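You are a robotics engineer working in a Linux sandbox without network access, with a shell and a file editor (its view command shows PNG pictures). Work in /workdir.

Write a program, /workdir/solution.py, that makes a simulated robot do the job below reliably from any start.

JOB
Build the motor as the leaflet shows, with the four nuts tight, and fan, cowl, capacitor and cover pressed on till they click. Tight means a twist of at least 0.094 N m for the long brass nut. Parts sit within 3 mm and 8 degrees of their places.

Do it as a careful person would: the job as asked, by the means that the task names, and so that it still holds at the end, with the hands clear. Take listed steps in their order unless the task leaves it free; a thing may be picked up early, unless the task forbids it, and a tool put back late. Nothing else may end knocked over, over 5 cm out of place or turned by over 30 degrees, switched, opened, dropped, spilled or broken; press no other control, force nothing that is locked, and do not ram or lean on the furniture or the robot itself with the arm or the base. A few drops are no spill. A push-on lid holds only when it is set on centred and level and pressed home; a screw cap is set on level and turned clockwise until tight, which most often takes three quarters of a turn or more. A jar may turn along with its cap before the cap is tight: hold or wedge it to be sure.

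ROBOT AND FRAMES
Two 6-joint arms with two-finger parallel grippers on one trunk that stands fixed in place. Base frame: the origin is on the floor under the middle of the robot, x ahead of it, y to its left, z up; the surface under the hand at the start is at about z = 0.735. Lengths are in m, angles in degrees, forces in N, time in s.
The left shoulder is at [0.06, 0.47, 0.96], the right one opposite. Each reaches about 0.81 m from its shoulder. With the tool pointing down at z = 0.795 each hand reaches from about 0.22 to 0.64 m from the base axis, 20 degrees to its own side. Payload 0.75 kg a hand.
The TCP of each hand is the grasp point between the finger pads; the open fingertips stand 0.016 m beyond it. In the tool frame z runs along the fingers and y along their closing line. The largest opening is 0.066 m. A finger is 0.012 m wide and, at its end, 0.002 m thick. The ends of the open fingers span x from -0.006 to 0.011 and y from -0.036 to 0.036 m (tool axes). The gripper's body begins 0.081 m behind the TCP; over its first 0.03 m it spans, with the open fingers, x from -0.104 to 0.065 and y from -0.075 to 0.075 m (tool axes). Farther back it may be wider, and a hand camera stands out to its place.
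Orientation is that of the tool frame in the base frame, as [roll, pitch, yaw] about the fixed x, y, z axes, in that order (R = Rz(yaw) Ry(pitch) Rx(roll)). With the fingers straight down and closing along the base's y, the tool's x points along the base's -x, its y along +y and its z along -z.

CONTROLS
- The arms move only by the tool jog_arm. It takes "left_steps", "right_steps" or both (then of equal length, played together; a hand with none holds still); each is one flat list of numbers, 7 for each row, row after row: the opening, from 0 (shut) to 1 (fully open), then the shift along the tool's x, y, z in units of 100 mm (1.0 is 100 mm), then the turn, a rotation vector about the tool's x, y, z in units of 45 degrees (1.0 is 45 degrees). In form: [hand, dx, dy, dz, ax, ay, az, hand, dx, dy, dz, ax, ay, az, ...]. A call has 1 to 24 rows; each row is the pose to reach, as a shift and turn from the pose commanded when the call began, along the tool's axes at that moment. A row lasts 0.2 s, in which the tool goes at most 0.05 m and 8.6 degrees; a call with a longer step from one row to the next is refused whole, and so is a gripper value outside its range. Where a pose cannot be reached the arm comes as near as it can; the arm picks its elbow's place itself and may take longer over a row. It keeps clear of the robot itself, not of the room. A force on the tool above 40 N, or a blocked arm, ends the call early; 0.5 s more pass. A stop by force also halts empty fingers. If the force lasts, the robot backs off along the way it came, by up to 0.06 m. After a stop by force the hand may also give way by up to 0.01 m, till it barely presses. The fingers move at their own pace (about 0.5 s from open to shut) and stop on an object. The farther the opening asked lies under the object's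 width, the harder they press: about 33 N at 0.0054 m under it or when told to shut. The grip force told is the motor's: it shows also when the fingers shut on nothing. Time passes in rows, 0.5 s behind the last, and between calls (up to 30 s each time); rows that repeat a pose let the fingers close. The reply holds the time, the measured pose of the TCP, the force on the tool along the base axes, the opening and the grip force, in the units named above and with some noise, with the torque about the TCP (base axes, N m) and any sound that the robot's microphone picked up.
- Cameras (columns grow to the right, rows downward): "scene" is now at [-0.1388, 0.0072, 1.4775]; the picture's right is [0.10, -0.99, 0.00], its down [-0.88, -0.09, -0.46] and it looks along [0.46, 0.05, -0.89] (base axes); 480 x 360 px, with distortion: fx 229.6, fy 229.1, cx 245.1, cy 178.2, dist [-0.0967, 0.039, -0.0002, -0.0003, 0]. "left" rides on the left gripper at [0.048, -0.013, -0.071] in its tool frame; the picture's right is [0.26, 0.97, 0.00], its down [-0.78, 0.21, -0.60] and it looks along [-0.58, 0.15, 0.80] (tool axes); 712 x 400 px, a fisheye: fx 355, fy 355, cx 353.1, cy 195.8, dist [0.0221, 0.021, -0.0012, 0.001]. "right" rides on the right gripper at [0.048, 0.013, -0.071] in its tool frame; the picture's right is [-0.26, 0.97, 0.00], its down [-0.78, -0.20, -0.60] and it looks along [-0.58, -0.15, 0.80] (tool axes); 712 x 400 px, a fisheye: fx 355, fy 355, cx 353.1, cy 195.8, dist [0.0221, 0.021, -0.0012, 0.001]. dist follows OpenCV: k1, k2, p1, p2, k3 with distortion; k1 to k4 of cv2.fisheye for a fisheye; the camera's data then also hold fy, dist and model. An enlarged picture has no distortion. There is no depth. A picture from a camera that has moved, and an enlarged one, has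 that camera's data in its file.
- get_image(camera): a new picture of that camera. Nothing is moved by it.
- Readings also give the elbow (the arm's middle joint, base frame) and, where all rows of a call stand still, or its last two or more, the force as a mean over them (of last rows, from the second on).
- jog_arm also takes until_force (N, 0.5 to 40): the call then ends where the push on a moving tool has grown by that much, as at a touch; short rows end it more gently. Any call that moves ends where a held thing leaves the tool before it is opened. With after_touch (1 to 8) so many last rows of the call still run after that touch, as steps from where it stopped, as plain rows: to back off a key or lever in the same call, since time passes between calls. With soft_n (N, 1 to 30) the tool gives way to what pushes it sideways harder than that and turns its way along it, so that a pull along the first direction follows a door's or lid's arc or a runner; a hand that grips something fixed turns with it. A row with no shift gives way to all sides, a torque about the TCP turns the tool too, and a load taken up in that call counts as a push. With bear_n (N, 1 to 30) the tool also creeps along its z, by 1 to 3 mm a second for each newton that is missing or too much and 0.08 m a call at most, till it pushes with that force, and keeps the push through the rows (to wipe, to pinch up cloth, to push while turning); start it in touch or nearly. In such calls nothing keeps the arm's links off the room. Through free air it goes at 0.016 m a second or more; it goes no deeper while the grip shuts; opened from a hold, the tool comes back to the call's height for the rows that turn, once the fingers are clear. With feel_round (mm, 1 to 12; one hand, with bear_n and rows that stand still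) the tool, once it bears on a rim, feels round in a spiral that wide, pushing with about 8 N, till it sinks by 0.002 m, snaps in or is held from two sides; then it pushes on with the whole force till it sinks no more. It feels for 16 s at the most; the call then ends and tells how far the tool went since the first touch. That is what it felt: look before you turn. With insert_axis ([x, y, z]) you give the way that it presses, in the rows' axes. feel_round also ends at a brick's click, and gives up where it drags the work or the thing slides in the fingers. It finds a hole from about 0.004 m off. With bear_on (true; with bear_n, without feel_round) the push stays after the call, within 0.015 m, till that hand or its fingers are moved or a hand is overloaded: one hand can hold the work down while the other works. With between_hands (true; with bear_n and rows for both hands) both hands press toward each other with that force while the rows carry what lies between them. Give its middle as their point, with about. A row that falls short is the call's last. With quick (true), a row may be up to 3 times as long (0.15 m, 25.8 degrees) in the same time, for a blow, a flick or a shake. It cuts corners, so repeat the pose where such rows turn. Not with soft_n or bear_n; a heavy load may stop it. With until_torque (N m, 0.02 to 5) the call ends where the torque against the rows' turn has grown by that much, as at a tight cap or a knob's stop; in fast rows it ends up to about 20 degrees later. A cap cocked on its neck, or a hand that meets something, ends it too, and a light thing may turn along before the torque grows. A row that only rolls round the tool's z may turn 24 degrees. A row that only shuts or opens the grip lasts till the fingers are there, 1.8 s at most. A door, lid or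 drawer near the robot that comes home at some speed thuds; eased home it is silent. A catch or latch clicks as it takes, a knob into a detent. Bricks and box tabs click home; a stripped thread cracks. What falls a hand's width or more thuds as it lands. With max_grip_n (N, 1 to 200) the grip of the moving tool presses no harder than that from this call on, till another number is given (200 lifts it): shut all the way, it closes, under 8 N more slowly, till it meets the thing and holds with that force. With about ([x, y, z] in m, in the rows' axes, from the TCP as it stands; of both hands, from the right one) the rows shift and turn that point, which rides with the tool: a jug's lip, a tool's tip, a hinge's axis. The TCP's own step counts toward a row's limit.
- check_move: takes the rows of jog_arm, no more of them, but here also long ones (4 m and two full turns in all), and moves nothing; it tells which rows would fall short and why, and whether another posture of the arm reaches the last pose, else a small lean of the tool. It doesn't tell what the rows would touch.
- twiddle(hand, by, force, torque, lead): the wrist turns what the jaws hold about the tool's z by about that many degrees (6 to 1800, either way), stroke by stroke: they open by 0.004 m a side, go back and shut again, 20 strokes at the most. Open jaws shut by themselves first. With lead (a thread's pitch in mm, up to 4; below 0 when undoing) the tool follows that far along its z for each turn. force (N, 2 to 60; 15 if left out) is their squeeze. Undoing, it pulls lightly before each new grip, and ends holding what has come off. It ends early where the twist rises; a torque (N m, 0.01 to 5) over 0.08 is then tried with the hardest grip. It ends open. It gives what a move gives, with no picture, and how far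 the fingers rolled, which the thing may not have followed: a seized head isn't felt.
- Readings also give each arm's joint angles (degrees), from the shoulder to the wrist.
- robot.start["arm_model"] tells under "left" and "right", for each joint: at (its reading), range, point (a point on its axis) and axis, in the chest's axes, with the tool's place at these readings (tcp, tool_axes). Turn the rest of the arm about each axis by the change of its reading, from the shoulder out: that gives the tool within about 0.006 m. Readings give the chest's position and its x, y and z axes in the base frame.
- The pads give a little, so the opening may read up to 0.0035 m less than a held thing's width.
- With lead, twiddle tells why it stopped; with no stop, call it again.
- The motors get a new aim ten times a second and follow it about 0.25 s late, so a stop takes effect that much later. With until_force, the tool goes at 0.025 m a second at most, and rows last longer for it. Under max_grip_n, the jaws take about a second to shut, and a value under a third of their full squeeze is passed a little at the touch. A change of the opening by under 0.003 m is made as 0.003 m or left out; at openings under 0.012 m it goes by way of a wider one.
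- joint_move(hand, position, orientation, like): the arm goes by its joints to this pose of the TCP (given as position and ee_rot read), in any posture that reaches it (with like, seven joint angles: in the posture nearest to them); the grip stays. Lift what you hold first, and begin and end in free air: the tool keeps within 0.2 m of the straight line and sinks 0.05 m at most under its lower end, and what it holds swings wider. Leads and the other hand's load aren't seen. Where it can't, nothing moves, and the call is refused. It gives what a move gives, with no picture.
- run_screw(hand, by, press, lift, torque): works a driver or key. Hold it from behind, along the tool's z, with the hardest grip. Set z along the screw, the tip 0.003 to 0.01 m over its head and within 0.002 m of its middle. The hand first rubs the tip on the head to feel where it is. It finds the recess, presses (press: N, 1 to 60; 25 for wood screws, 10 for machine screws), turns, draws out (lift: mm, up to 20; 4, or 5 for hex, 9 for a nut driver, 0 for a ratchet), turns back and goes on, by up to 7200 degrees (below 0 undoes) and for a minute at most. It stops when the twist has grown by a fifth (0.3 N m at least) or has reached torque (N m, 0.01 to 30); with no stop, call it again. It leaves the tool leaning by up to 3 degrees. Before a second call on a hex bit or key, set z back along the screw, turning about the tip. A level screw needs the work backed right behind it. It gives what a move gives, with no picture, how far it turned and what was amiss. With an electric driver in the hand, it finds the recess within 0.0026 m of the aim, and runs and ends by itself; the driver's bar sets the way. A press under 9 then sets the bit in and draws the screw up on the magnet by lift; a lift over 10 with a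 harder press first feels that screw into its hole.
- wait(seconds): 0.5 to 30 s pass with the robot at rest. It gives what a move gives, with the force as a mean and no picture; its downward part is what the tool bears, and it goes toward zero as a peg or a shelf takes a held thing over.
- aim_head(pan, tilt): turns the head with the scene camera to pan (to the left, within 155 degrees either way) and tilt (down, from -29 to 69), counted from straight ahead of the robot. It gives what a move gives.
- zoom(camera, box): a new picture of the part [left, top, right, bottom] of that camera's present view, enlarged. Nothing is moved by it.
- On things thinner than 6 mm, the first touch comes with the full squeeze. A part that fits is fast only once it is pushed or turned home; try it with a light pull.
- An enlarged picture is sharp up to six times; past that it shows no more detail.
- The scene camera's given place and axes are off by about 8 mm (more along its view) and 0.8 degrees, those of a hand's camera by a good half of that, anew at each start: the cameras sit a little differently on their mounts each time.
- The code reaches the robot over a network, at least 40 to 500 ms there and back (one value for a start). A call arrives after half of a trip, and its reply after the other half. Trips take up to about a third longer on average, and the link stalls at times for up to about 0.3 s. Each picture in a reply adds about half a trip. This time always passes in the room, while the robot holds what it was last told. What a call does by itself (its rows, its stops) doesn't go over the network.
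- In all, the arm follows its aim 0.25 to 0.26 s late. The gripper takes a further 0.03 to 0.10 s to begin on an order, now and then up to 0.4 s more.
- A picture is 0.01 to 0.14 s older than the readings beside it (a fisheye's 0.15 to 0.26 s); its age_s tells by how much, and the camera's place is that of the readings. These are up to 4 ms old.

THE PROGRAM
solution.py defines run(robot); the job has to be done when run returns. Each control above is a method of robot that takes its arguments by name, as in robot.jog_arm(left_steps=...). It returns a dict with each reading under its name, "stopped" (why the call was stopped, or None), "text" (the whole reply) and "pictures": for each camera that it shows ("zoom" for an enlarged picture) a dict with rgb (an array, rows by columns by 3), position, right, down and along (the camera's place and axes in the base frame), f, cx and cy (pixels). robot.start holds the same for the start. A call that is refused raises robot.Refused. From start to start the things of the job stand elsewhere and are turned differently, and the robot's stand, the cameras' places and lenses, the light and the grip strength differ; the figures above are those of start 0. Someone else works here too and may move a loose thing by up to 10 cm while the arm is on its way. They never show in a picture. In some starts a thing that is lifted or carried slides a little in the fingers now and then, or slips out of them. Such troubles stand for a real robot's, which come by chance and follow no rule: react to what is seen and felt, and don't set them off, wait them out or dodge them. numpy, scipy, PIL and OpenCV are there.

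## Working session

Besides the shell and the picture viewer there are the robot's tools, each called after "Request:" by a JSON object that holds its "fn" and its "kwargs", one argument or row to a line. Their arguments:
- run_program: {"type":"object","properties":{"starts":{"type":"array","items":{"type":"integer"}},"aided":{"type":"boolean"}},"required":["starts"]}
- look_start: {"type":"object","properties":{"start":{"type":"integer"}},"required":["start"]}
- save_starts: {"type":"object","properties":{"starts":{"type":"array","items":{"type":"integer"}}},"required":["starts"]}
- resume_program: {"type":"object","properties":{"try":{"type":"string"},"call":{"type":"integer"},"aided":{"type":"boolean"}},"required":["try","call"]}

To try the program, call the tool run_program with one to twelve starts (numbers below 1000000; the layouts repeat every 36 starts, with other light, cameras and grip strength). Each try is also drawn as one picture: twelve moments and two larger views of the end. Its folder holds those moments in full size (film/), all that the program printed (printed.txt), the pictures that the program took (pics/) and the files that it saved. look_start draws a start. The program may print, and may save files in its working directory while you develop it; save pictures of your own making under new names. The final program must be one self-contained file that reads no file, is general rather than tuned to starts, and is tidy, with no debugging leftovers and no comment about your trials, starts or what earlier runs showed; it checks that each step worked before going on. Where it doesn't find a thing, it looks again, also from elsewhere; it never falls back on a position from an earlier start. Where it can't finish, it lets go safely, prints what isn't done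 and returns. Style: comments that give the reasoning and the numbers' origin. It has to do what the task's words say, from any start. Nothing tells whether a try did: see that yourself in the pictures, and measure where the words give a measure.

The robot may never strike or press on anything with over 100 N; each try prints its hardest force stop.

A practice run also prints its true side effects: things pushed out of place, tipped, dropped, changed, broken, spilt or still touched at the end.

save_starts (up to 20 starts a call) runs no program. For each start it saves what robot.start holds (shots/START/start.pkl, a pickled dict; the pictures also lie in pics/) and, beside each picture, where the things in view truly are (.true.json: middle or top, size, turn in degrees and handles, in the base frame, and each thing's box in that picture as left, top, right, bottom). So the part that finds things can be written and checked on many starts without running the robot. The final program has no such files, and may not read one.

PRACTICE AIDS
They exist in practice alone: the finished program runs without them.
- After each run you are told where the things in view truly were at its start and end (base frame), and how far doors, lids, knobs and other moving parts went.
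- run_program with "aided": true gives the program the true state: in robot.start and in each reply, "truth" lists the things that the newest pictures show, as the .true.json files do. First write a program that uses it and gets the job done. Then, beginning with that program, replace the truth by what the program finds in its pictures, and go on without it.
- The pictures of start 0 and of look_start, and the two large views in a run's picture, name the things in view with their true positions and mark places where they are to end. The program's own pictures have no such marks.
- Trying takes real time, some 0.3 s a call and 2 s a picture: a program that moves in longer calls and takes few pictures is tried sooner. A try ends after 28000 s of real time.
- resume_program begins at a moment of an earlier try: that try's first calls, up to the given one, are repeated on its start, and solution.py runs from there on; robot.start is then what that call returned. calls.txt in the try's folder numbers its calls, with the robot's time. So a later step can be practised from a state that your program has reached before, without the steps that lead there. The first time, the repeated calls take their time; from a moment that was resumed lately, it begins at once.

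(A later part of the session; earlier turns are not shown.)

```bash
cd /workdir; cat src/m6_find.py; ls runs | tail -14; for s in 75 44 51 52 54; do echo == $s; cat runs/025_start$s/printed.txt | cut -c1-170 | head -40; done
```

```text
# ---------------------------------------------------------------- finding loose parts

def spread(across, up, tilt, turn):
    """Standard deviations of a pose, given in mm and degrees."""
    return np.array([across * MM, across * MM, up * MM, tilt * DEG, tilt * DEG, turn * DEG])


def turns(kind, step):
    """Turns about its axis that cover all looks of a part, `step` metres apart at its rim."""
    period = 2 * np.pi / kind.fold if kind.fold else 0
    return np.linspace(0, period, 1 + int(period * kind.radius / step), endpoint=False)


def set_down(kind, R, at, level):
    """The pose in which a part, turned by R, has its middle over `at` and its lowest point at `level`."""
    middle = R @ kind.middle
    return pose([at[0] - middle[0], at[1] - middle[1], level - (kind.hull @ R[2]).min() * (R[2, 2] < 0.999)], R)


def on_side(heading):
    """Lying with its top toward `heading`; a hexagon lies on a flat."""
    return rot_z(heading) @ rot_y(np.pi / 2) @ rot_z(np.pi / 2)


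def tipped(tilt, toward):
    """The turn that tips an upright part's top toward a heading."""
    return rot(rot_z(toward) @ [0, tilt, 0])


def resting_poses(kind, view, pixel, reach, lying):
    """The ways in which a part seen within `reach` metres of a pixel may rest there."""
    attitudes = ([on_side(a * DEG) for a in range(0, 180 if kind is NUT else 360, 10)] if lying
                 else [rot_z(a) for a in turns(kind, 4 * MM)])
    poses = []
    for level, margin in ((0, reach), (TABLE, -reach)):
        at = view.on_level(pixel, level + (kind.radius if lying else kind.height / 2))[0]
        if floor_under(at, margin) == level:
            poses += [set_down(kind, R, at, level) for R in attitudes]
    # A wide part that stands over the tray's edge tips outward till its rim meets the table.
    at = view.on_level(pixel, TABLE / 3 + kind.height / 2)[0]
    beyond = np.r_[at[:2] - np.array(TRAY[1]) * MM, np.array(TRAY[0]) * MM - at[:2]]
    if not lying and kind.radius > 20 * MM and -reach < beyond.max() < kind.size + reach:
        poses += [set_down(kind, tipped(tilt * DEG, beyond.argmax() * np.pi / 2) @ R, at, TABLE)
                  for tilt in (14, 22, 30) for R in attitudes]
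    return poses


def propped_poses(kind, view, pixel):
    """The ways in which a fallen part at a pixel may be propped up on a holder or on another part."""
    poses = []
    for tilt, toward, spin in itertools.product((15, 30, 45), range(0, 360, 30), turns(kind, 12 * MM)):
        R = tipped(tilt * DEG, toward * DEG) @ rot_z(spin)
        middle = apply(set_down(kind, R, (0, 0), 0), kind.middle)
        poses.append(set_down(kind, R, view.on_level(pixel, middle[2])[0], 0))
    return poses


def leans(T):
    """Is a part at T propped up on something, neither upright nor on its side?"""
    return 5 * DEG < tilt_of(T) < 60 * DEG


def rests(kind, T):
    """Could a part stay at T: not on its edge, not in the tray, and not hanging beside it?"""
    hull = apply(T, kind.hull)
    if lies(T) and not kind.lies or (hull[:, 2] - floor_under(hull, -3 * MM)).min() < (-6 if leans(T) else -3) * MM:
        return False
    return hull[:, 2].min() < TABLE + 4 * MM or floor_under(apply(T, kind.middle), 4 * MM) == 0


def slid_to_floor(view, kind, T):
    """A leaning part, moved along the line of sight till its lowest point is on the table or the tray."""
    hull, sight = apply(T, kind.hull), T[:3, 3] - view.camera[:3, 3]
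    lowest = hull[hull[:, 2].argmin()]
    return shifted(T, sight * (floor_under(lowest, -8 * MM) + 1 * MM - lowest[2]) / sight[2])


def doubt_for(kind, T, doubt):
    """A round part's turn about its own axis cannot be seen, so a fit has to leave it alone."""
    return doubt if kind.fold or lies(T) else np.r_[doubt[:5], 1e-4]


def refine(view, kind, T, reaches):
    """Fit a resting part to one view: only a leaning one may change its tilt and height."""
    doubt = spread(4, 3, 6, 8) if leans(T) else spread(4, 0.3, 0.4, 8)
    return fit([(view, kind.shape)], T, doubt_for(kind, T, doubt), reaches)


def likeness(view, kind, wood):
    """0 to 1 for each pixel: has it the colour of this kind of part?"""
    light = 2 * np.log(view.smooth(1.5)) - wood
    red, blue, tolerance, _ = kind.colour
    off = (light[..., 0] - light[..., 1] - red) ** 2 + (light[..., 2] - light[..., 1] - blue) ** 2
    like = np.exp(-off / (2 * tolerance ** 2))
    return like * (light[..., 1] < -0.5) if kind.colour is BLACK else like


def pixel_grid(view):
    """Every fourth pixel of every fourth row."""
    height, width = view.rgb.shape[:2]
    return np.stack(np.meshgrid(np.arange(2, width, 4), np.arange(2, height, 4)), -1)


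def judge(view, kind, T, wood):
    """0 to 1: how well a view bears out the edges and the colour of a part at T."""
    P, uv, normal = view.outline(kind.shape, T)
    eye = apply(inverse(T), view.camera[:3, 3])
    if not rests(kind, T) or len(P) < 0.3 * (~kind.shape.hides(kind.shape.outline(eye)[0], eye, 0.1 * MM)).sum():
        return 0.0
    scale = view.pixels_per_metre(P.mean(0))
    pixels = np.random.default_rng(0).uniform(uv.min(0) - 8 * MM * scale, uv.max(0) + 8 * MM * scale, (800, 2))
    pixels = pixels[view.contains(pixels) & ~view.blocked(view.on_level(pixels, P[:, 2].mean()))]
    behind, like = apply(inverse(T), view.on_level(pixels, 2 * TABLE)), sample(likeness(view, kind, wood), pixels)
    inside, around = kind.shape.hides(behind, eye, 0.3 * MM), ~kind.shape.hides(behind, eye, -2.5 * MM)
    # The colour has to end where the part ends: the leaflet, too, is grey and full of edges.
    contrast = like[inside].sum() / max(inside.sum(), 1) - 2 * np.percentile(np.r_[like[around], 0], 70)
    fits, colour = view.edge_fit(uv, normal, 1.0), contrast / kind.colour[3]
    if kind.size < 25 * MM:
        return fits.mean() * np.clip(colour, 0, 1)
    # Straight edges abound on the bench, but only a big part itself shows its edges in all four directions.
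    # That outweighs its colour, which on bare metal depends on the surroundings.
    angle = np.arctan2(normal[:, 1], normal[:, 0])
    sector = np.round((angle - np.angle(np.exp(2j * angle).sum()) / 2) / (np.pi / 4)) % 4
    weakest = min([fits[sector == k].mean() for k in range(4) if (sector == k).sum() > 3], default=0)
    edges = (fits.mean() + weakest) / 2 if lies(T) else fits.mean()
    return edges * np.clip(max(colour, (weakest - 0.35) / 0.2), 0, 1)


def slide(view, kind, guesses, reach, grain):
    """The guessed poses, each slid to where it fits a view best; the best first."""
    slid = [seek(view, kind.shape, [T], reach, grain) for T in guesses]
    return [T for T, _ in sorted(slid, key=lambda found: -found[1])]


def likeliest(views, shape, guesses):
    """The dozen of many poses whose edges show best in the views, roughly fitted."""
    def score(T):
        outlines = [(view, *view.outline(shape, T)[1:]) for view in views]
        return sum(view.edge_fit(uv, normal, 3.0).mean() for view, uv, normal in outlines if len(uv) > 12)

    return [fit([(view, shape) for view in views], T, spread(2, 3, 6, 10), np.array([3, 3, 2, 2]) * MM)[0]
            for T in sorted(guesses, key=score, reverse=True)[:12]]


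def examine(view, kind, guesses, reach, wood):
    """The pose near the guessed ones that a view bears out best, as its score and the pose."""
    slid = [T for T in slide(view, kind, guesses, reach, np.clip(kind.size / 15, 0.7 * MM, 2 * MM))
            if leans(T) or rests(kind, T)]
    fitted = [refine(view, kind, T, np.array([2.5, 2, 1.5, 1, 1]) * MM)[0] for T in slid[:6]]
    fitted = [slid_to_floor(view, kind, T) if leans(T) else T for T in fitted]
    return max([(judge(view, kind, T, wood), T) for T in fitted], key=lambda found: found[0], default=(0, None))


class Search:
    """A search for the parts whose places are unknown, in views of one camera. Those that are found join the bench."""

    def __init__(self, bench, views, close=False):
        self.bench, self.views, self.close = bench, views, close
        self.floors, self.free, wood, anything = [], [], [], []
        for view in views:
            view.blockers += bench.solids() + bench.fixed[1:]
            grid = pixel_grid(view).reshape(-1, 2)
            floor = view.on_level(grid, 0)
            self.floors.append(floor)
            self.free.append(~view.blocked(floor, -2.5 * MM) & (floor_under(floor, 0.14) == 0)
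                             & (floor[:, 0] > TABLE_FRONT) & (floor[:, 0] < LEAFLET))
            view.blockers.append((TRAY_SHAPE, np.eye(4)))
            anything.append(view.tone[grid[:, 1], grid[:, 0]])
            wood.append(anything[-1][self.free[-1] & (floor_under(floor) == 0)])
        self.wood = 2 * np.log(np.median(np.vstack(wood if sum(map(len, wood)) > 30 else anything), axis=0))

    def seeds(self, kind):
        """The best-seen patches of the kind's colour, as views and pixels."""
        found = []
        for view, floor, clear in zip(self.views, self.floors, self.free):
            grid = pixel_grid(view)
            if clear.any():
                radius = min(kind.size, 1.3 * kind.radius) * view.pixels_per_metre(np.median(floor[clear], axis=0)) / 4
                like = likeness(view, kind, self.wood)[grid[..., 1], grid[..., 0]] * clear.reshape(grid.shape[:2])
                mass = cv2.GaussianBlur(like.astype(np.float32), (0, 0), 0.6 * radius, borderType=cv2.BORDER_CONSTANT)
                mass -= cv2.GaussianBlur(like.astype(np.float32), (0, 0), 2 * radius)
                peaks = (mass == cv2.dilate(mass, np.ones((5, 5)))) & (mass > kind.colour[3] / 5)
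                for row, column in np.argwhere(peaks):
                    aside = np.abs(grid[row, column] / view.rgb.shape[1::-1] - 0.5).max()
                    found.append((mass[row, column] * (1 - aside), view, grid[row, column]))
        kept = []
        for _, view, pixel in sorted(found, key=lambda seed: -seed[0]):
            at = view.on_level(pixel, kind.height / 2)[0]
            if all(np.linalg.norm(at - other) > max(kind.size, 15 * MM) for *_, other in kept):
                kept.append((view, pixel, at))
        return [seed[:2] for seed in kept[:self.bench.missing(kind) + 5]]

    def at_seed(self, kind, view, pixel):
        """The likeliest pose of a part that shows at a pixel, as its score and the pose."""
        reach = max(9 * MM, 0.6 * kind.size)
        found, foot = (0, None), view.on_level(pixel, kind.radius / 3) * [1, 1, 0] + 2 * MM * UP
        propped = self.close and not kind.lies and self.bench.prop_near(foot, kind.size + 5 * MM)
        # The rarer a way of resting, the better it has to fit.
        for likely, handicap, poses in ((True, 0, lambda: resting_poses(kind, view, pixel, reach, False)),
                                        (kind.lies, 0.05, lambda: resting_poses(kind, view, pixel, reach, True)),
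                                        (propped, 0.08, lambda: propped_poses(kind, view, pixel))):
            if likely and found[0] < 0.55:
                score, T = examine(view, kind, poses(), reach, self.wood)
                if score - handicap > found[0] and (not leans(T) or self.bench.prop_near(apply(T, kind.hull), 5 * MM)):
                    found = (score - handicap, T)
        return found

    def confirm(self, part):
        """The score of a part where it is believed to be; its pose changes only if that is clearly off."""
        score, T = max([examine(view, part.kind, [part.pose], 5 * MM, self.wood) for view in self.views
                        if view.contains(view.project(part.middle))[0]], key=lambda found: found[0], default=(0, None))
        if score > 0.25 and np.linalg.norm(apply(T, part.kind.middle) - part.middle) > 3 * MM:
            part.pose = T
        return score

    def admit(self, part):
        """Add a part to the bench, unless its kind is complete or its place is taken."""
        if self.bench.missing(part.kind) and self.bench.room(part.middle[None], floor=False) > 0:
            self.bench.parts.append(part)
            back = inverse(part.pose)
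            for view, floor, free in zip(self.views, self.floors, self.free):
                view.blockers.append((part.kind.shape, part.pose))
                free &= ~part.kind.shape.hides(apply(back, floor), apply(back, view.camera[:3, 3]), -2.5 * MM)

    def run(self, believed, enough):
        """Admit what scores `enough`, or a little less where it was believed to be; returns the doubtful finds."""
        hints = []
        # Big parts come before small ones, as what has been found explains its patch of colour.
        for kind in KIT:
            doubtful = []
            for part in believed:
                if part.kind is kind:
                    score = self.confirm(part)
                    self.admit(part) if score > enough - 0.12 else doubtful.append((score, part))
            # From afar, a small look-alike must not stand in for a part that is merely hard to see in its old place.
            trusted = self.close or not doubtful or kind.size > 15 * MM
            finds = [self.at_seed(kind, *seed) for seed in self.seeds(kind)] if self.bench.missing(kind) else []
            for score, T in sorted(finds, key=lambda found: -found[0]):
                if trusted and score > enough:
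                    self.admit(Part(kind, T))
                elif score > 0.15:
                    doubtful.append((score, Part(kind, T)))
            hints += [part for _, part in sorted(doubtful, key=lambda found: -found[0])]
        return hints
024_start739
024_start74
025_start44
025_start50
025_start51
025_start52
025_start53
025_start54
025_start55
025_start68
025_start73
025_start75
025_start78
025_start79
== 75
  166 s: wave spring fitted
  239 s: lower bearing fitted
  325 s: stator fitted
  384 s: rotor fitted
  414 s: the bearing has slipped out of the fingers
  505 s: no bearing is to be seen
  607 s: no bearing is to be seen
  717 s: no bearing is to be seen
  820 s: no bearing is to be seen
  934 s: no bearing is to be seen
 1038 s: no bearing is to be seen
 1151 s: no bearing is to be seen
Not done: upper bearing, top end shield, washers, nuts, slinger ring, fan, cowl, cover, capacitor (no bearing is to be seen).
== 44
  163 s: wave spring fitted
  235 s: lower bearing fitted
  295 s: stator fitted
  363 s: rotor fitted
  419 s: upper bearing fitted
  483 s: top end shield fitted
  656 s: the washer has shifted in the fingers
  759 s: the washer has shifted in the fingers
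  759 s: there is no place to set the washer down
  759 s: there is no place to set the washer down
  772 s: the washer has shifted in the fingers
  826 s: the washer has not stayed in its place
  923 s: no washer is to be seen
 1008 s: no washer is to be seen
 1089 s: no washer is to be seen
Not done: washers, nuts, slinger ring, fan, cowl, cover, capacitor (no washer is to be seen).
== 51
  149 s: wave spring fitted
  223 s: lower bearing fitted
  296 s: stator fitted
  316 s: the rotor has slipped out of the fingers
  375 s: the rotor is not where it was
  400 s: the rotor is not where it was
  448 s: the rotor is not where it was
  504 s: the rotor is not where it was
  534 s: the rotor is not where it was
  563 s: the rotor is not where it was
  611 s: the rotor is not where it was
Not done: rotor, upper bearing, top end shield, washers, nuts, slinger ring, fan, cowl, cover, capacitor (the rotor is not where it was).
== 52
  140 s: wave spring fitted
  202 s: lower bearing fitted
  262 s: stator fitted
  326 s: rotor fitted
  394 s: upper bearing fitted
  462 s: top end shield fitted
  719 s: washers fitted
 2181 s: nuts fitted
 2230 s: slinger ring fitted
 2316 s: fan fitted
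 2399 s: cowl fitted
 2446 s: something is in the right hand's way
 2511 s: something is in the right hand's way
 2578 s: something is in the right hand's way
 2640 s: something is in the right hand's way
 2706 s: something is in the right hand's way
 2767 s: something is in the right hand's way
 2834 s: something is in the right hand's way
 2896 s: something is in the right hand's way
Not done: cover, capacitor (something is in the right hand's way).
== 54
  156 s: wave spring fitted
  256 s: lower bearing fitted
  338 s: stator fitted
  408 s: rotor fitted
  485 s: upper bearing fitted
  524 s: the top end shield has slipped out of the fingers
  606 s: the top end shield is not where it was
  740 s: no top end shield is to be seen
  893 s: no top end shield is to be seen
 1042 s: no top end shield is to be seen
 1196 s: no top end shield is to be seen
 1338 s: no top end shield is to be seen
 1486 s: no top end shield is to be seen
Not done: top end shield, washers, nuts, slinger ring, fan, cowl, cover, capacitor (no top end shield is to be seen).
```

```bash
cd /workdir; cat src/m5_plan.py | head -340
```

```text
# ---------------------------------------------------------------- room for the hand

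FINGERTIP = np.array([3.6, 0, 16]) * MM  # midway between the fingers' ends, in the tool frame
# Joint ranges with a margin; the elbow and the wrist's pitch are kept off their straight, singular positions.
LIMITS = np.array([[-170, -95, 26, -165, 10, -165], [170, 70, 160, 165, 112, 165]]) * DEG


def within_limits(q):
    # With the hand rolled over, its housing meets the forearm some 32 degrees sooner.
    return (q is not None and (q >= LIMITS[0]).all() and (q <= LIMITS[1]).all()
            and q[4] <= LIMITS[1, 4] + 32 * DEG * np.cos(q[5]))


def box_points(low, high, spacing):
    axes = [np.linspace(a, b, 2 + int((b - a) / spacing)) for a, b in zip(low, high)]
    grid = np.stack(np.meshgrid(*axes, indexing="ij"), -1).reshape(-1, 3)
    return grid[((grid == low) | (grid == high)).any(1)] * MM


def finger_points():
    """Points on the finger at +y when shut: a wedge that grows toward the hand, some 2 mm larger than it looks."""
    points = []
    for back in np.r_[0:20:2.5, 20:98:4]:
        grown = min(back, 68)
        x0, x1 = min(-3, -1.25 - 0.39 * grown), max(10.5, 8.5 + 0.24 * grown)
        y0, y1 = 0.099 * grown, 2.1 + 0.437 * grown
        xs, ys = np.linspace(x0, x1, 3 + int((x1 - x0) / 4)), np.linspace(y0, y1, 2 + int((y1 - y0) / 4))
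        points += [(x, y, 16 - back) for x in xs for y in ys if x in (x0, x1) or y in (y0, y1)]
    return np.array(points) * MM


FINGER_POINTS = finger_points()
# Rail, camera and the housing opposite it, as the robot's description bounds them.
BODY_POINTS = np.vstack([box_points((-28, -75, -111), (28, 75, -81), 6),
                         box_points((28, -23, -105), (65, 23, -68), 6),
                         box_points((-104, -24, -135), (-28, 24, -84), 10),
                         box_points((-35, -35, -230), (35, 35, -111), 18)])


def hand_points(width):
    finger = FINGER_POINTS + [0, width / 2, 0]
    return np.vstack([finger, finger * [1, -1, 1], BODY_POINTS])


def floor_under(points, margin=3 * MM):
    """The height of the tray or else of the table under points; the tray counts as larger by `margin`."""
    on_tray = (points[..., :2] > np.array(TRAY[0]) * MM - margin) & (points[..., :2] < np.array(TRAY[1]) * MM + margin)
    return np.where(on_tray.all(-1), 0, TABLE)


class Bench:
    """What stands where."""

    def __init__(self, stand):
        self.parts = []
        self.base = np.eye(4)  # the motor base's pose; it creeps on the tray while it is worked on
        self.ceiling = TABLE  # during a search, anything may stand anywhere up to this height
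        self.spare = None  # a kind of which one more part is sought, as one that is fitted may have left its place
        self.daring = 0.0  # the hand's model is ample, so as a last resort this much is added to the room for it
        # The robot's own platform overhangs the near edge (the robot keeps 15 mm off it); the leaflet stands behind.
        self.fixed = [(BASE, self.base), (FIXTURES, np.eye(4)),
                      (Shape().prism(rectangle(300, 900, 0, (-107, 0)), 770, 848), stand),
                      (Shape().prism(rectangle(50, 500, 0, (50, 0)), -20, 400), pose([0.25, 0, 0], rot_y(12 * DEG)))]

    def solids(self, but=()):
        return [(BASE, self.base)] + [(p.kind.shape, p.pose) for p in self.parts if p not in but]

    def loose(self, kind=None):
        return [p for p in self.parts if not p.fitted and kind in (None, p.kind)]

    def missing(self, kind):
        return KIT[kind] + (kind is self.spare) - sum(part.kind is kind for part in self.parts)

    def motor(self, but=()):
        """The base with all that is fitted, as one shape in the bench frame."""
        shape = Shape().add(BASE, self.base)
        for part in self.parts:
            if part.fitted and part not in but:
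                shape.add(part.kind.shape, part.pose)
        return shape

    def shift_motor(self, X):
        self.base[:] = X @ self.base
        for part in self.parts:
            if part.fitted:
                part.pose = X @ part.pose

    def prop_near(self, points, reach):
        """Is there anything within reach of these points that a part could lean on, be it the tray's edge?"""
        return ((floor_under(points, reach) == 0).any() and (floor_under(points, -reach) < 0).any()
                or any(shape.distance(apply(inverse(T), points), 2 * reach).min() < reach
                       for shape, T in self.solids() + self.fixed[1:2]))

    def room(self, points, but=(), floor=True):
        """The least distance from points to anything on the bench; 30 mm stands for any more."""
        gap = min(30 * MM, (points[:, 2] - np.maximum(floor_under(points), self.ceiling)).min() if floor else np.inf)
        low = points[points[:, 2] < 0.2]
        for shape, T in self.fixed:
            gap = min(gap, shape.distance(apply(inverse(T), low), gap).min(initial=gap))
        for part in self.parts:
            if part not in but:
                near = low[np.linalg.norm(low - part.middle, axis=1) < part.kind.size + gap]
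                if len(near):
                    gap = min(gap, part.kind.shape.distance(apply(inverse(part.pose), near), gap).min())
        return gap + self.daring


# ---------------------------------------------------------------- choosing grasps
# Choices are compared by a cost without a unit: 1 is about as bad as a lean of the hand by 30 degrees, and 8 about as
# bad as setting a part down and taking it anew.

def azimuth(arm, point):
    way = point - arm.geometry.shoulder
    return np.arctan2(way[1], way[0])


def rest_joints(side):
    """The hand drawn back to its own side, above everything and out of the head camera's way."""
    return joints_for(side, pose(SHOULDER[side] + [0.28, 0, 0.10], tool_axes(0, 0)))


def lies(T):
    return tilt_of(T) > 60 * DEG


class Grasp:
    """The tool's pose in a part's frame, with the pads' distance when shut on it and when open.

    `twist` turns the part's frame as it rests into its frame as it is held. With `skew`, the hand is turned about the
    vertical from square to a lying part, which it then pinches corner to corner.
    """

    def __init__(self, kind, heading, lean, width, ahead, height, twist=np.eye(4), cost=0.0, skew=0.0):
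        R = tool_axes(heading, lean)
        if kind.flat:  # a leaning finger touches with its lower corner, so that little of it reaches below the grip
            self.pad = FINGERTIP + [4.4 * MM * min(1, lean / (25 * DEG)), 0, 0]
        else:  # square to a round part's axis, the fingertips have to pass its widest place
            self.pad = FINGERTIP - UP * (4 if width < 40 * MM else 1.5) * MM * max(0, 4 * abs(np.sin(lean)) - 3)
        self.tool = pose(rot_z(heading) @ [ahead, 0, height] - R @ self.pad, R)
        if skew:
            self.tool = pose(kind.middle, rot(rot_z(heading) @ [skew, 0, 0])) @ shifted(self.tool, -kind.middle)
        self.heading, self.lean, self.height, self.twist, self.cost = heading, lean, height, twist, cost
        self.style = (lean, width, ahead, height, skew)
        self.shaky = ahead != 0 or abs(lean) > 61 * DEG and kind.weight > 3
        self.least, self.width = width, width * np.cos(skew) + kind.height * abs(np.sin(skew))
        self.wide = min(Arm.JAWS, self.width + 12 * MM)
        self.loose = min(Arm.JAWS, self.width + 5 * MM)


class Tamp(Grasp):
    """The fingertips, `width` apart, on a part's top. When they lean, they touch it with their lowest corners."""

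    def __init__(self, kind, lean, width):
        super().__init__(kind, 0, lean, width, 0, kind.height)
        self.pad = FINGERTIP + [6.5 * MM * min(1, lean / (8 * DEG)), 0, 0]
        self.tool[:3, 3] = kind.height * UP - self.tool[:3, :3] @ self.pad
        self.loose = width


def grasps(kind, T, makeshift, stays_lying):
    """The grasps that come at a part at T from above: the usual ones, or else makeshifts for a part in a bad place."""
    holds, heights, twists, skews = kind.holds, [kind.grip], [np.eye(4)], [0]
    leans = np.arange(0, 61 if tilt_of(T) < 5 * DEG else 91, 2.5 if makeshift else 5)
    if lies(T):
        leans = np.arange(-150, 151, 5 if makeshift else 10)
        if kind is not ROTOR:  # held near its middle, it does not swing
            heights = [0.65 * kind.height, 0.5 * kind.height][:1 + makeshift]
        if kind is NUT:  # it lies on a flat, so it is taken across the corners; and either end may be the top
            holds, twists = [(30, 14.9, 0)], [np.eye(4), pose([0, 0, kind.height], rot_x(np.pi))]
            if makeshift and stays_lying:  # close to the tray's edge, the jaws have to shut along that
                leans, skews = np.arange(50, 131, 10), np.arange(-75, 91, 15) * DEG
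                heights = np.linspace(0.25, 0.75, 5) * kind.height
    elif kind is NUT and T[2, 3] < TABLE / 2 and makeshift:  # on the table it may stand close to the tray's edge
        heights = [15 * MM]
    elif T[2, 3] < 4 * MM:  # off its holder, a thin ring cannot be reached under
        heights = [max(kind.grip, 0.4 * MM)]
    if makeshift and not lies(T):
        if kind in (COVER, NUT):  # the jaws square it up as they shut
            twists = [pose(R=rot_z(angle * DEG))
                      for angle in (range(-20, 21, 10) if kind is COVER else range(-25, 31, 5))]
        elif not kind.fold or kind is SHIELD:  # friction holds it by a chord on the near side, up to 10 degrees off
            holds = [(None, width * np.cos(angle), -width / 2 * np.sin(angle)) for _, width, _ in holds
                     for angle in np.array([0, 5, 10]) * DEG]
    for (heading, width, ahead), lean, twist in itertools.product(holds, leans * DEG, twists):
        for turn in (np.arange(0, 360, 7.5 if heading is None else 360 / kind.fold) + (heading or 0)) * DEG:
            up = T[2, :3] @ twist[:3, :3] @ tool_axes(turn, lean)
            if up[2] < -0.45 and abs(up[1]) < (0.15 if lies(T) else 0.45):
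                cost = (max(np.arccos(min(-up[2], 1)), 0 if lies(T) else lean) / (30 * DEG)) ** 2
                cost += makeshift * (1 + (3 * abs(yaw_of(twist)) if twist[2, 2] > 0 else 0)
                                     + (30 * -ahead / width if heading is None else 0))
                for height, skew in itertools.product(heights, skews):
                    yield Grasp(kind, turn, lean, width * MM, ahead * MM, height, twist,
                                cost + abs(np.sin(2 * skew)), skew)


def backed(T, by):
    return shifted(T, -by * T[:3, 2])


def strain(arm, poses):
    """How awkward the postures for these tool poses are; infinite if one cannot be reached."""
    worst = 0.0
    for T in poses:
        q = arm.geometry.joints(T)
        # Within 0.16 m of the waist's axis, the hand would meet its own arm.
        if not within_limits(q) or np.linalg.norm((T[:3, 3] - arm.geometry.shoulder)[:2]) < 0.16:
            return np.inf
        # The hand follows its command badly near the shoulder's stop, with a nearly straight elbow or wrist, and
        # with a much rolled forearm.
        _, shoulder, elbow, roll, pitch, spin = q / DEG
        worst = max(worst, max(0, shoulder - 67) / 2 + max(0, 52 - elbow) / 11 + max(0, 34 - elbow) / 6
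                    + max(0, 30 - pitch) / 12 + (roll / 70) ** 2 + (spin / 160) ** 2)
    return worst


def can_lift(arm, q, weight, margin=0.2):
    """The shoulder's motor is at its limit when gravity pulls the joint 2.5 degrees from its command."""
    return q is not None and (not weight or arm.sag(q, weight)[1] < (2.5 - margin) * DEG)


def crowding(gap, enough, least):
    """The cost of passing something by a gap."""
    return np.inf if gap < least else 6 * max(0, 1 - gap / enough) ** 2


LOOK_FROM = 45 * MM  # how far the open hand stands back from a part to look at it


def approach(bench, arm, part, T, grasp):
    """The cost of getting the open hand round a part to T, and whether it has to come straight down for that."""
    hand = hand_points(grasp.wide)
    at_grasp = apply(T, hand)
    # The finger's points lie 2 mm outside its true corners, so they may seem to touch the floor.
    if ((at_grasp[:, 2] - floor_under(at_grasp)).min() < (-2 if part.kind.flat else 0.5 - 2.5 * np.sin(tilt_of(T))) * MM
            or part.kind.shape.distance(apply(grasp.tool, hand)).min() < 1.5 * MM):
        return np.inf, False

    def cramp(poses):
        return max(crowding(bench.room(apply(X, hand), [part], floor=False), 10 * MM, 2.5 * MM) + strain(arm, [X])
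                   for X in poses)

    there = cramp([T, shifted(T, 15 * MM * UP)])
    if there == np.inf:
        return there, False
    return min((max(there, cramp([backed(T, LOOK_FROM / 2), backed(T, LOOK_FROM)])), False),
               (max(there, cramp([shifted(T, 30 * MM * UP)])) + 2.5, True))


def way_out(bench, arm, part, T, grasp):
    """The shortest level shift after which a part taken with the tool at T can be raised, or None.

    A heavy part far out has to be drawn nearer first, and one beside the robot's platform away from it.
    """
    points = np.vstack([hand_points(grasp.width)[::2], apply(inverse(grasp.tool), part.kind.hull)])

    def clear(shifts):
        return all(bench.room(apply(shifted(T, shift), points), [part], floor=False) > 2 * MM for shift in shifts)

    weight = part.kind.weight
    for margin, far in itertools.product((0.2, 0.05) if weight else [0], np.arange(0, 201, 20) * MM):
        for turn in np.array([180, 160, 200, 135, 225, 90, 270, 45, 315, 0] if far else [0]) * DEG:
            shift = rot_z(azimuth(arm, T[:3, 3]) + turn) @ [far, 0, 0]
            q = arm.geometry.joints(shifted(T, shift + 25 * MM * UP))
            if (within_limits(q) and can_lift(arm, q, weight, margin)
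                    and clear(shift * gone / far + (3 if weight else 15) * MM * UP
                              for gone in np.arange(20 * MM, far + MM, 10 * MM))
                    and clear(shift + height * MM * UP for height in (40, 70, 100))):
                return shift
    return None


def place_crowding(bench, part, grasp, poses, rise):
    """The cost of letting a part go with the tool at these poses, and of rising from there."""
    hand = hand_points(grasp.loose)
    gap = 30 * MM
    # The fingertips may end just above what the part sits on, so the test begins a little higher.
    for T, height in itertools.product(poses, np.linspace(3.5 * MM, rise, 2 + int(rise / (20 * MM)))):
        gap = min(gap, bench.room(apply(shifted(T, height * UP), hand), [part]))
        if gap < 1 * MM:
            break
    return crowding(gap, 5 * MM, 1 * MM)


class Goal:
    """A place for a part on `site`, with the heights (mm) of its foot: clear of everything, first able to touch,
    where it is let go, and home.

    `within`: how well it has to be aimed. `caught`: once below this it cannot go astray. `slack`: how far above home
    it may stay. `fold`: the symmetry of the fit, as for a Kind. `tamps`: the openings with which fingertips can press
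    on the part. `clicks`: it is a push fit. `onto`: the goal of a part that it goes over, and that may lean.
    `gently`: it is eased in by sight, not by feel. `jams`: the tilt (degrees) from which a press on its middle is of
    no use.
    """

    def __init__(self, site, kind, at, clear, entry, release, home, within=0.9, caught=None, slack=1.2, fold=0,
                 tamps=(), clicks=False, onto=None, gently=False, jams=90):
        self.site, self.kind, self.at, self.fold = site, kind, np.array(at) * MM, fold
        self.clear, self.entry, self.release, self.home = clear * MM, entry * MM, release * MM, home * MM
        self.within, self.caught, self.slack = within * MM, (caught or max(entry - 2.5, release + 2)) * MM, slack * MM
        self.tamps, self.clicks, self.onto, self.gently, self.jams = tamps, clicks, onto, gently, jams * DEG
        self.part, self.plan, self.stuck = None, None, False  # the part that has been let go here, and how
        self.lying = False

    def pose(self, z, R=np.eye(3)):
        return self.site @ set_down(self.kind, R, self.at, z)

    def attitudes(self, grasp):
        """The ways in which the part may be turned here, each with a cost."""
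        if self.fold and not isinstance(grasp, Tamp):
            return [(0.0, rot_z(yaw * DEG)) for yaw in np.arange(0, 360, 360 / self.fold)]
        return [(0.0, rot_z(yaw * DEG - grasp.heading)) for yaw in np.arange(0, 360, 7.5)]

    def prospect(self, R):
        """What is still to be done for a part that is left here."""
        return 0.0


class Spot(Goal):
    """A free place on the tray where a part is set down, to be taken up again with a better grip.

    `outlook` gives the cost of going on from a resting pose.
    """

    def __init__(self, kind, at, lying, outlook):
        super().__init__(np.eye(4), kind, at / MM, 25, 0, 0, 0)
        self.lying, self.outlook, self.known = lying, outlook, {}

    def attitudes(self, grasp):
        # Let go at up to 0.6 of the angle at which it would tip over, a part rocks back upright.
        topples = np.arctan(min(self.kind.radius, 30 * MM) / (self.kind.height / 2))
        most = min(0.6 * topples, 30 * DEG) * (self.kind is not NUT)
        tips = ([(0, np.pi / 2), (0, -np.pi / 2)] if self.lying
                else [(3 * share ** 2, share * most) for share in {0, 0.5, 1} if most or not share])
        hinge = rot_z(grasp.heading) @ [0, 1, 0]
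        return [(cost, rot_z(yaw - grasp.heading) @ rot(hinge * tip)) for cost, tip in tips
                for yaw in np.arange(0, 360, 30 if self.lying else 15) * DEG]

    def rest(self, R):
        """The pose in which the part ends when let go in the attitude R."""
        return self.pose(0, on_side(np.arctan2(R[1, 2], R[0, 2])) if self.lying else rot_z(yaw_of(R)))
```

```bash
cd /workdir; cat src/m5_plan.py | tail -n +341
```

```text
    def prospect(self, R):
        key = round(np.arctan2(R[1, 2], R[0, 2]) / (30 * DEG)) % 12 if self.lying else 0
            self.known[key] = self.outlook(self.rest(R))


class Plan:
    """A way to move a part: it is taken (`from_above`, or along the fingers), drawn out by `drag` and left at `goal`
    in the attitude R."""

    def __init__(self, cost, part=None, goal=None, arm=None, grasp=None, R=None, from_above=False, drag=None):
        self.cost, self.part, self.goal, self.arm, self.grasp, self.R = cost, part, goal, arm, grasp, R
        self.from_above, self.drag = from_above, drag
        self.trail = []  # where the part's foot was, step by step, on its last way down
        # At a nut: how many rows of a stroke are done, and the height added to the command.
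        self.turned, self.trim = 0, 0.0

    def __bool__(self):
        return bool(self.cost < np.inf)

    @property
    def pick(self):
        """The tool's pose as it takes the part."""
        return self.part.pose @ self.grasp.twist @ self.grasp.tool

    def tool(self, z, turn=0.0):
        """The tool's pose with the part at the height z, turned clockwise by `turn`."""
        return self.goal.pose(z, rot_z(-turn) @ self.R) @ self.grasp.tool


def cheapest(plans):
    return min(plans, key=lambda plan: plan.cost, default=Plan(np.inf))


def plan_placing(bench, arm, part, grasp, goal, heights=None, sweep=0.0):
    """The best way to have a part at a goal, given how it is held: at these heights, and turned by up to `sweep`."""
    options, heights = [], heights or [goal.release]
    for cost, R in goal.attitudes(grasp):
        there = [goal.pose(z, rot_z(-turn) @ R) @ grasp.tool for turn in sorted({0, sweep / 2, sweep}) for z in heights]
        above = goal.pose(goal.clear, R) @ grasp.tool
        cost += 2 * strain(arm, there + [above])
        if cost < np.inf:
            too_heavy = not can_lift(arm, arm.geometry.joints(above), part.kind.weight, 0.05)
            options.append((cost + 3 * too_heavy, R, there))
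    best = Plan(np.inf)
    for cost, R, there in sorted(options, key=lambda option: option[0]):
        if cost >= best.cost:
            break
        cost += place_crowding(bench, part, grasp, there, goal.clear - heights[0])
        if cost < best.cost:
            best = cheapest([best, Plan(cost + goal.prospect(R), part, goal, arm, grasp, R)])
    return best


def plan_touch(bench, arms, goal, grasp_at, heights, sweep=0.0):
    """The best way to get at the part that has been left at a goal; `grasp_at` gives the grasp for a lean."""
    best = Plan(np.inf)
    for lean, arm in itertools.product(np.arange(0, 61, 5) * DEG, arms):
        cost = (lean / (30 * DEG)) ** 2
        if cost < best.cost:
            plan = plan_placing(bench, arm, goal.part, grasp_at(lean), goal, heights, sweep)
            plan.cost += cost
            best = cheapest([best, plan])
    return best


def plan_move(bench, arms, part, start, goal, makeshift=False):
    """The best way to take a part from the pose `start` to a goal in one go."""
    options, placings, best = [], {}, Plan(np.inf)
    for grasp in grasps(part.kind, start, makeshift, goal.lying):
        T = start @ grasp.twist @ grasp.tool
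        options += [(grasp.cost + strain(arm, [T]), arm, grasp, T) for arm in arms]
    for least, arm, grasp, T in sorted(options, key=lambda option: option[0]):
        # Grasps that differ only by a turn which the goal allows are set down alike.
        key = (arm, grasp.style, round(grasp.heading / DEG, 1) % (360 / goal.fold) if goal.fold else 0)
        if least + (placings[key].cost if key in placings else 0) >= best.cost:
            continue
        cost, from_above = approach(bench, arm, part, T, grasp)
        if cost + grasp.cost >= best.cost:
            continue
        if key not in placings:
            placings[key] = plan_placing(bench, arm, part, grasp, goal)
        placing = placings[key]
        # A hold by a chord, or on a much tilted part, is good for a short way only.
        cost += grasp.cost + placing.cost + 8 * (not isinstance(goal, Spot) and grasp.shaky)
        drag = way_out(bench, arm, part, T, grasp) if cost < best.cost else None
        if drag is not None:
            R = placing.R @ rot_z(placing.grasp.heading - grasp.heading)
            cost += np.linalg.norm(drag) / (60 * MM)
            best = cheapest([best, Plan(cost, part, goal, arm, grasp, R, from_above, drag)])
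    return best


def room_on_tray(bench, part, lying):
    """A grid of places on the tray, and the gap that would stay round a part at each."""
    grid = np.array([(x, y, 15) for x in range(-140, 121, 20) for y in range(-380, 381, 20)]) * MM
    room = np.min([shape.distance(apply(inverse(T), grid * [1, 1, level]), 0.2)
                   for shape, T in bench.solids([part]) + bench.fixed[1:3] for level in (0.1, 1)], axis=0)
    inside = np.minimum(grid[:, :2] - np.array(TRAY[0]) * MM, np.array(TRAY[1]) * MM - grid[:, :2]).min(1)
    room = np.minimum(room, inside + 10 * MM)
    return grid, room - (part.kind.size if lying else part.kind.radius)


def free_spots(bench, part, arms, lying):
    """Places on the tray with room for a part and a leaning hand: the best near each arm, and the best for both."""
    grid, room = room_on_tray(bench, part, lying)
    # A hand that points down is at ease about 0.42 m from its shoulder, and at its end 0.2 m farther.
    beyond = [np.linalg.norm((grid - arm.geometry.shoulder)[:, :2], axis=1) - 0.42 for arm in arms]
    unease = [(far / 0.1) ** 2 + 30 * (far > 0.2) for far in beyond]
    tight = np.where(room > 12 * MM, (np.maximum(0, 70 * MM - room) / (20 * MM)) ** 2, np.inf)
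    picks = {np.argmin(tight + cost) for cost in unease + [np.max(unease, axis=0)]}
    return [grid[k, :2] for k in picks if tight[k] < np.inf]


def plan_putting_down(bench, arm, grasp):
    """The nearest free place where an arm can set its load down just as it hangs."""
    part = arm.load
    grid, room = room_on_tray(bench, part, lies(part.pose))
    for at in grid[np.argsort(np.linalg.norm(grid - part.middle, axis=1) + 20 * np.maximum(0, 20 * MM - room))]:
        R = rot_z(azimuth(arm, at) - azimuth(arm, part.middle)) @ part.pose[:3, :3]
        plan = Plan(0, part, Spot(part.kind, at[:2], lies(part.pose), None), arm, grasp, R)
        if (strain(arm, [plan.tool(0), plan.tool(25 * MM)]) < np.inf
                and place_crowding(bench, part, grasp, [plan.tool(0)], 25 * MM) < np.inf):
            return plan
    raise Trouble(f"there is no place to set the {part.kind.name} down")


def plan_via_spot(bench, arms, part, goal, plan_to):
    """The best of the plans that `plan_to` gives for free spots, counting what then remains to reach the goal."""
    def onward(T):
        return 3 + (plan_move(bench, arms, part, T, goal).cost if goal else 0)

    def standing(at):
        return Spot(part.kind, at, False, onward)

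    def lying(at):
        def outlook(T):
            cost = onward(T)
            return cost if cost < np.inf or not stands else 3 + plan_move(bench, arms, part, T, standing(at)).cost
        return Spot(part.kind, at, True, outlook)

    stands = part.kind is not ROTOR  # the rotor cannot stand on its tip
    best = cheapest(plan_to(standing(at)) for at in free_spots(bench, part, arms, False) if stands)
    for at in free_spots(bench, part, arms, True) if part.kind.lies else ():
        best = best or plan_to(lying(at))
    return best


def plan_part(bench, arms, part, goal, good_enough):
    """The first move that brings a part to a goal: straight there if that is easy, else by way of a free spot."""
    best = Plan(np.inf)
    for makeshift in (False, True):
        def plan_to(target):
            return plan_move(bench, arms, part, part.pose, target, makeshift)

        if goal and best.cost > good_enough:
            best = cheapest([best, plan_to(goal)])
        if best.cost > good_enough:
            staged = plan_via_spot(bench, arms, part, goal, plan_to)
            best = staged if staged.cost < best.cost - 1 else best
        good_enough = 18
    return best


def plan_job(bench, arms, parts, goal, good_enough):
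    """The first move toward getting one of the parts to a goal, be it to clear a neighbour out of the way."""
    best = cheapest(plan_move(bench, arms, part, part.pose, goal) for part in parts)
    for part in parts:
        if best.cost > good_enough:
            best = cheapest([best, plan_part(bench, arms, part, goal, good_enough)])
    for part, other in itertools.product(parts, bench.loose()):
        if not best and other is not part and np.linalg.norm(other.middle - part.middle) < 0.15:
            bench.parts.remove(other)
            helps = plan_part(bench, arms, part, goal, 30)
            bench.parts.append(other)
            if helps:
                best = plan_part(bench, arms, other, None, 12)
    return best


# ---------------------------------------------------------------- ways through the air

def drawn_in(arm, T):
    """Joint angles for T, or for the nearest pose toward the shoulder to which the arm can lift its load."""
    toward = rot_z(azimuth(arm, T[:3, 3])) @ [1, 0, 0]
    for back in np.arange(0, 200, 10) * MM:
        q = arm.geometry.joints(shifted(T, -back * toward))
        if can_lift(arm, q, arm.load.kind.weight if arm.load else 0) and q[2] > LIMITS[0, 2]:
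            return q
    return None


OPEN_HAND = hand_points(Arm.JAWS)[::12]


def arm_balls(arm, q=None):
    """An arm's hand and forearm as balls: a middle and a radius each."""
    q = arm.q if q is None else q
    tool = arm.geometry.tool(q)
    along = rot_z(q[0]) @ rot_y(q[1] + q[2]) @ UP
    forearm = apply(tool, [0, 0, -WRIST_TO_TCP]) - np.linspace(0, FOREARM, 12)[:, None] * along
    return np.vstack([np.c_[apply(tool, OPEN_HAND), np.zeros(len(OPEN_HAND))], np.c_[forearm, np.full(12, 30 * MM)]])


def apart(A, B):
    return (cdist(A[:, :3], B[:, :3]) - A[:, 3:] - B[:, 3]).min()


def passes(arm, start, end, balls):
    """Does an arm keep well clear of these balls as it swings from one set of joint angles to another?"""
    return all(apart(arm_balls(arm, q), balls) > 45 * MM for q in np.linspace(start, end, 13)[1:])


def route(bench, arm, goal, points, other):
    """Joint angles to swing through, so that `points` (tool frame) get to `goal` clear of bench and `other` arm."""
    start, tool, balls = arm.q, arm.geometry.tool, arm_balls(other)

    def room_at(q):
        return min(bench.room(apply(tool(q), points), [arm.load]), apart(arm_balls(arm, q), balls) - 20 * MM)

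    ends, ends_room = [apply(tool(q), points) for q in (start, goal)], [room_at(start), room_at(goal)]

    def spare(a, b):
        moved = np.linalg.norm(apply(tool(a), points) - apply(tool(b), points), axis=1).max()
        least = np.inf
        for q in np.linspace(a, b, 3 + int(moved / (12 * MM)))[1:-1]:
            P = apply(tool(q), points)
            # In a fast swing the hand strays by 15 mm; near the ends it is slow, and may be as near as the ends are.
            needed = min(15 * MM, *(room - 1 * MM + 0.15 * np.linalg.norm(P - end, axis=1).max()
                                    for room, end in zip(ends_room, ends)))
            least = min(least, room_at(q) - needed)
            if least < -10 * MM:
                break
        return least

    def raised(q, by):
        return drawn_in(arm, shifted(tool(q), by * UP))

    def swung_up(q, by):  # a stretched arm rises only by its shoulder
        reach = np.linalg.norm((tool(q)[:3, 3] - arm.geometry.shoulder)[:2])
        weight = arm.load.kind.weight if arm.load else 0
        return q - [0, by / reach, 0, 0, 0, 0] if can_lift(arm, q, weight, 0.05) else None

    def ways():
        lows, heights = [P[:, 2].min() for P in ends], np.array([60, 110, 160, 200, 260, 320]) * MM
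        yield []
        for height, rises in itertools.product(heights, itertools.product((raised, swung_up), repeat=2)):
            yield [rise(q, height - low) for rise, q, low in zip(rises, (start, goal), lows) if height > low + 10 * MM]
        chance = np.random.default_rng(0)
        for height in np.tile(heights[3:], 14):  # out of a tight corner by some step aside, and then up
            steps = [arm.geometry.joints(shifted(tool(q), chance.uniform([-0.06, -0.06, 0], [0.03, 0.06, 0.06])))
                     for q in (start, goal)]
            steps = [step if within_limits(step) else q for step, q in zip(steps, (start, goal))]
            yield [steps[0], *(swung_up(q, max(0, height - low)) for q, low in zip(steps, lows)), steps[1]]

    best = (-np.inf, None)
    for vias in ways():
        path, room = [start] + [q for q in vias if q is not None] + [goal], np.inf
        for a, b in zip(path, path[1:]):
            room = min(room, spare(a, b)) if room > best[0] else room
        if room >= 0:
            return path[1:]
        best = max(best, (room, path[1:]), key=lambda option: option[0])
    if best[0] < -6 * MM:
        raise Trouble(f"no clear way for the {arm.side} hand")
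    return best[1]


# ---------------------------------------------------------------- places to look from

def hidden_share(bench, part, eye, blockers=()):
    """How much of a part's outline other things hide from an eye."""
    local = apply(inverse(part.pose), eye)
    P = part.kind.shape.outline(local)[0]
    P = apply(part.pose, P[~part.kind.shape.hides(P, local, 0.1 * MM)])
    return np.any([shape.hides(apply(inverse(T), P), apply(inverse(T), eye), -0.5 * MM)
                   for shape, T in [*bench.solids([part]), *blockers]], axis=0).mean()


def viewpoint(bench, arm, part, blockers=(), keep_off=None, beside=None):
    """Joint angles from which the hand camera sees a part well, or None.

    `keep_off`: balls to stay away from, also on the way from rest. `beside`: another eye, from whose line of sight
    this one is to differ.
    """
    middle, options, hand = part.middle, [], hand_points(arm.JAWS)[::2]
    toward = azimuth(arm, middle)
    for turn, steep, far in itertools.product(np.arange(-75, 76, 15) * DEG, np.arange(20, 71, 10) * DEG,
                                              (0.15, 0.19, 0.24, 0.31)):
        sight = rot_z(toward + turn) @ [np.sin(steep), 0, -np.cos(steep)]
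        eye = middle - sight * (far + part.kind.size)
        postures = []
        for off_axis in np.array([18, 30, 42]) * DEG:  # the camera sees between the fingers from 5 to 60 degrees
            R = tool_axes(toward + turn, steep - off_axis)
            T = pose(eye - R @ arm.eye[:3, 3], R)
            postures.append((strain(arm, [T]), off_axis, T))
        cost, _, T = min(postures, key=lambda posture: posture[:2])
        if cost < np.inf:
            cost = 0.4 * cost + 8 * far + np.abs(arm.geometry.joints(T) - arm.q).max() / 4
            if not part.kind.height:  # a patch of the bench shows best from above
                cost += (steep / (35 * DEG)) ** 2
            if beside is not None:
                cost += 4 * (sight @ unit(middle - beside)) ** 2
            options.append((cost, T, eye))
    best = (np.inf, None)
    for cost, T, eye in sorted(options, key=lambda option: option[0]):
        if cost >= best[0]:
            break
        cost += 6 * hidden_share(bench, part, eye, blockers)
        if cost < best[0] and bench.room(apply(T, hand)) > 20 * MM:
            q = arm.geometry.joints(T)
            if keep_off is None or (apart(arm_balls(arm, q), keep_off) > 55 * MM
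                                    and passes(arm, rest_joints(arm.side), q, keep_off)):
                best = (cost, q)
    return best[1]
```

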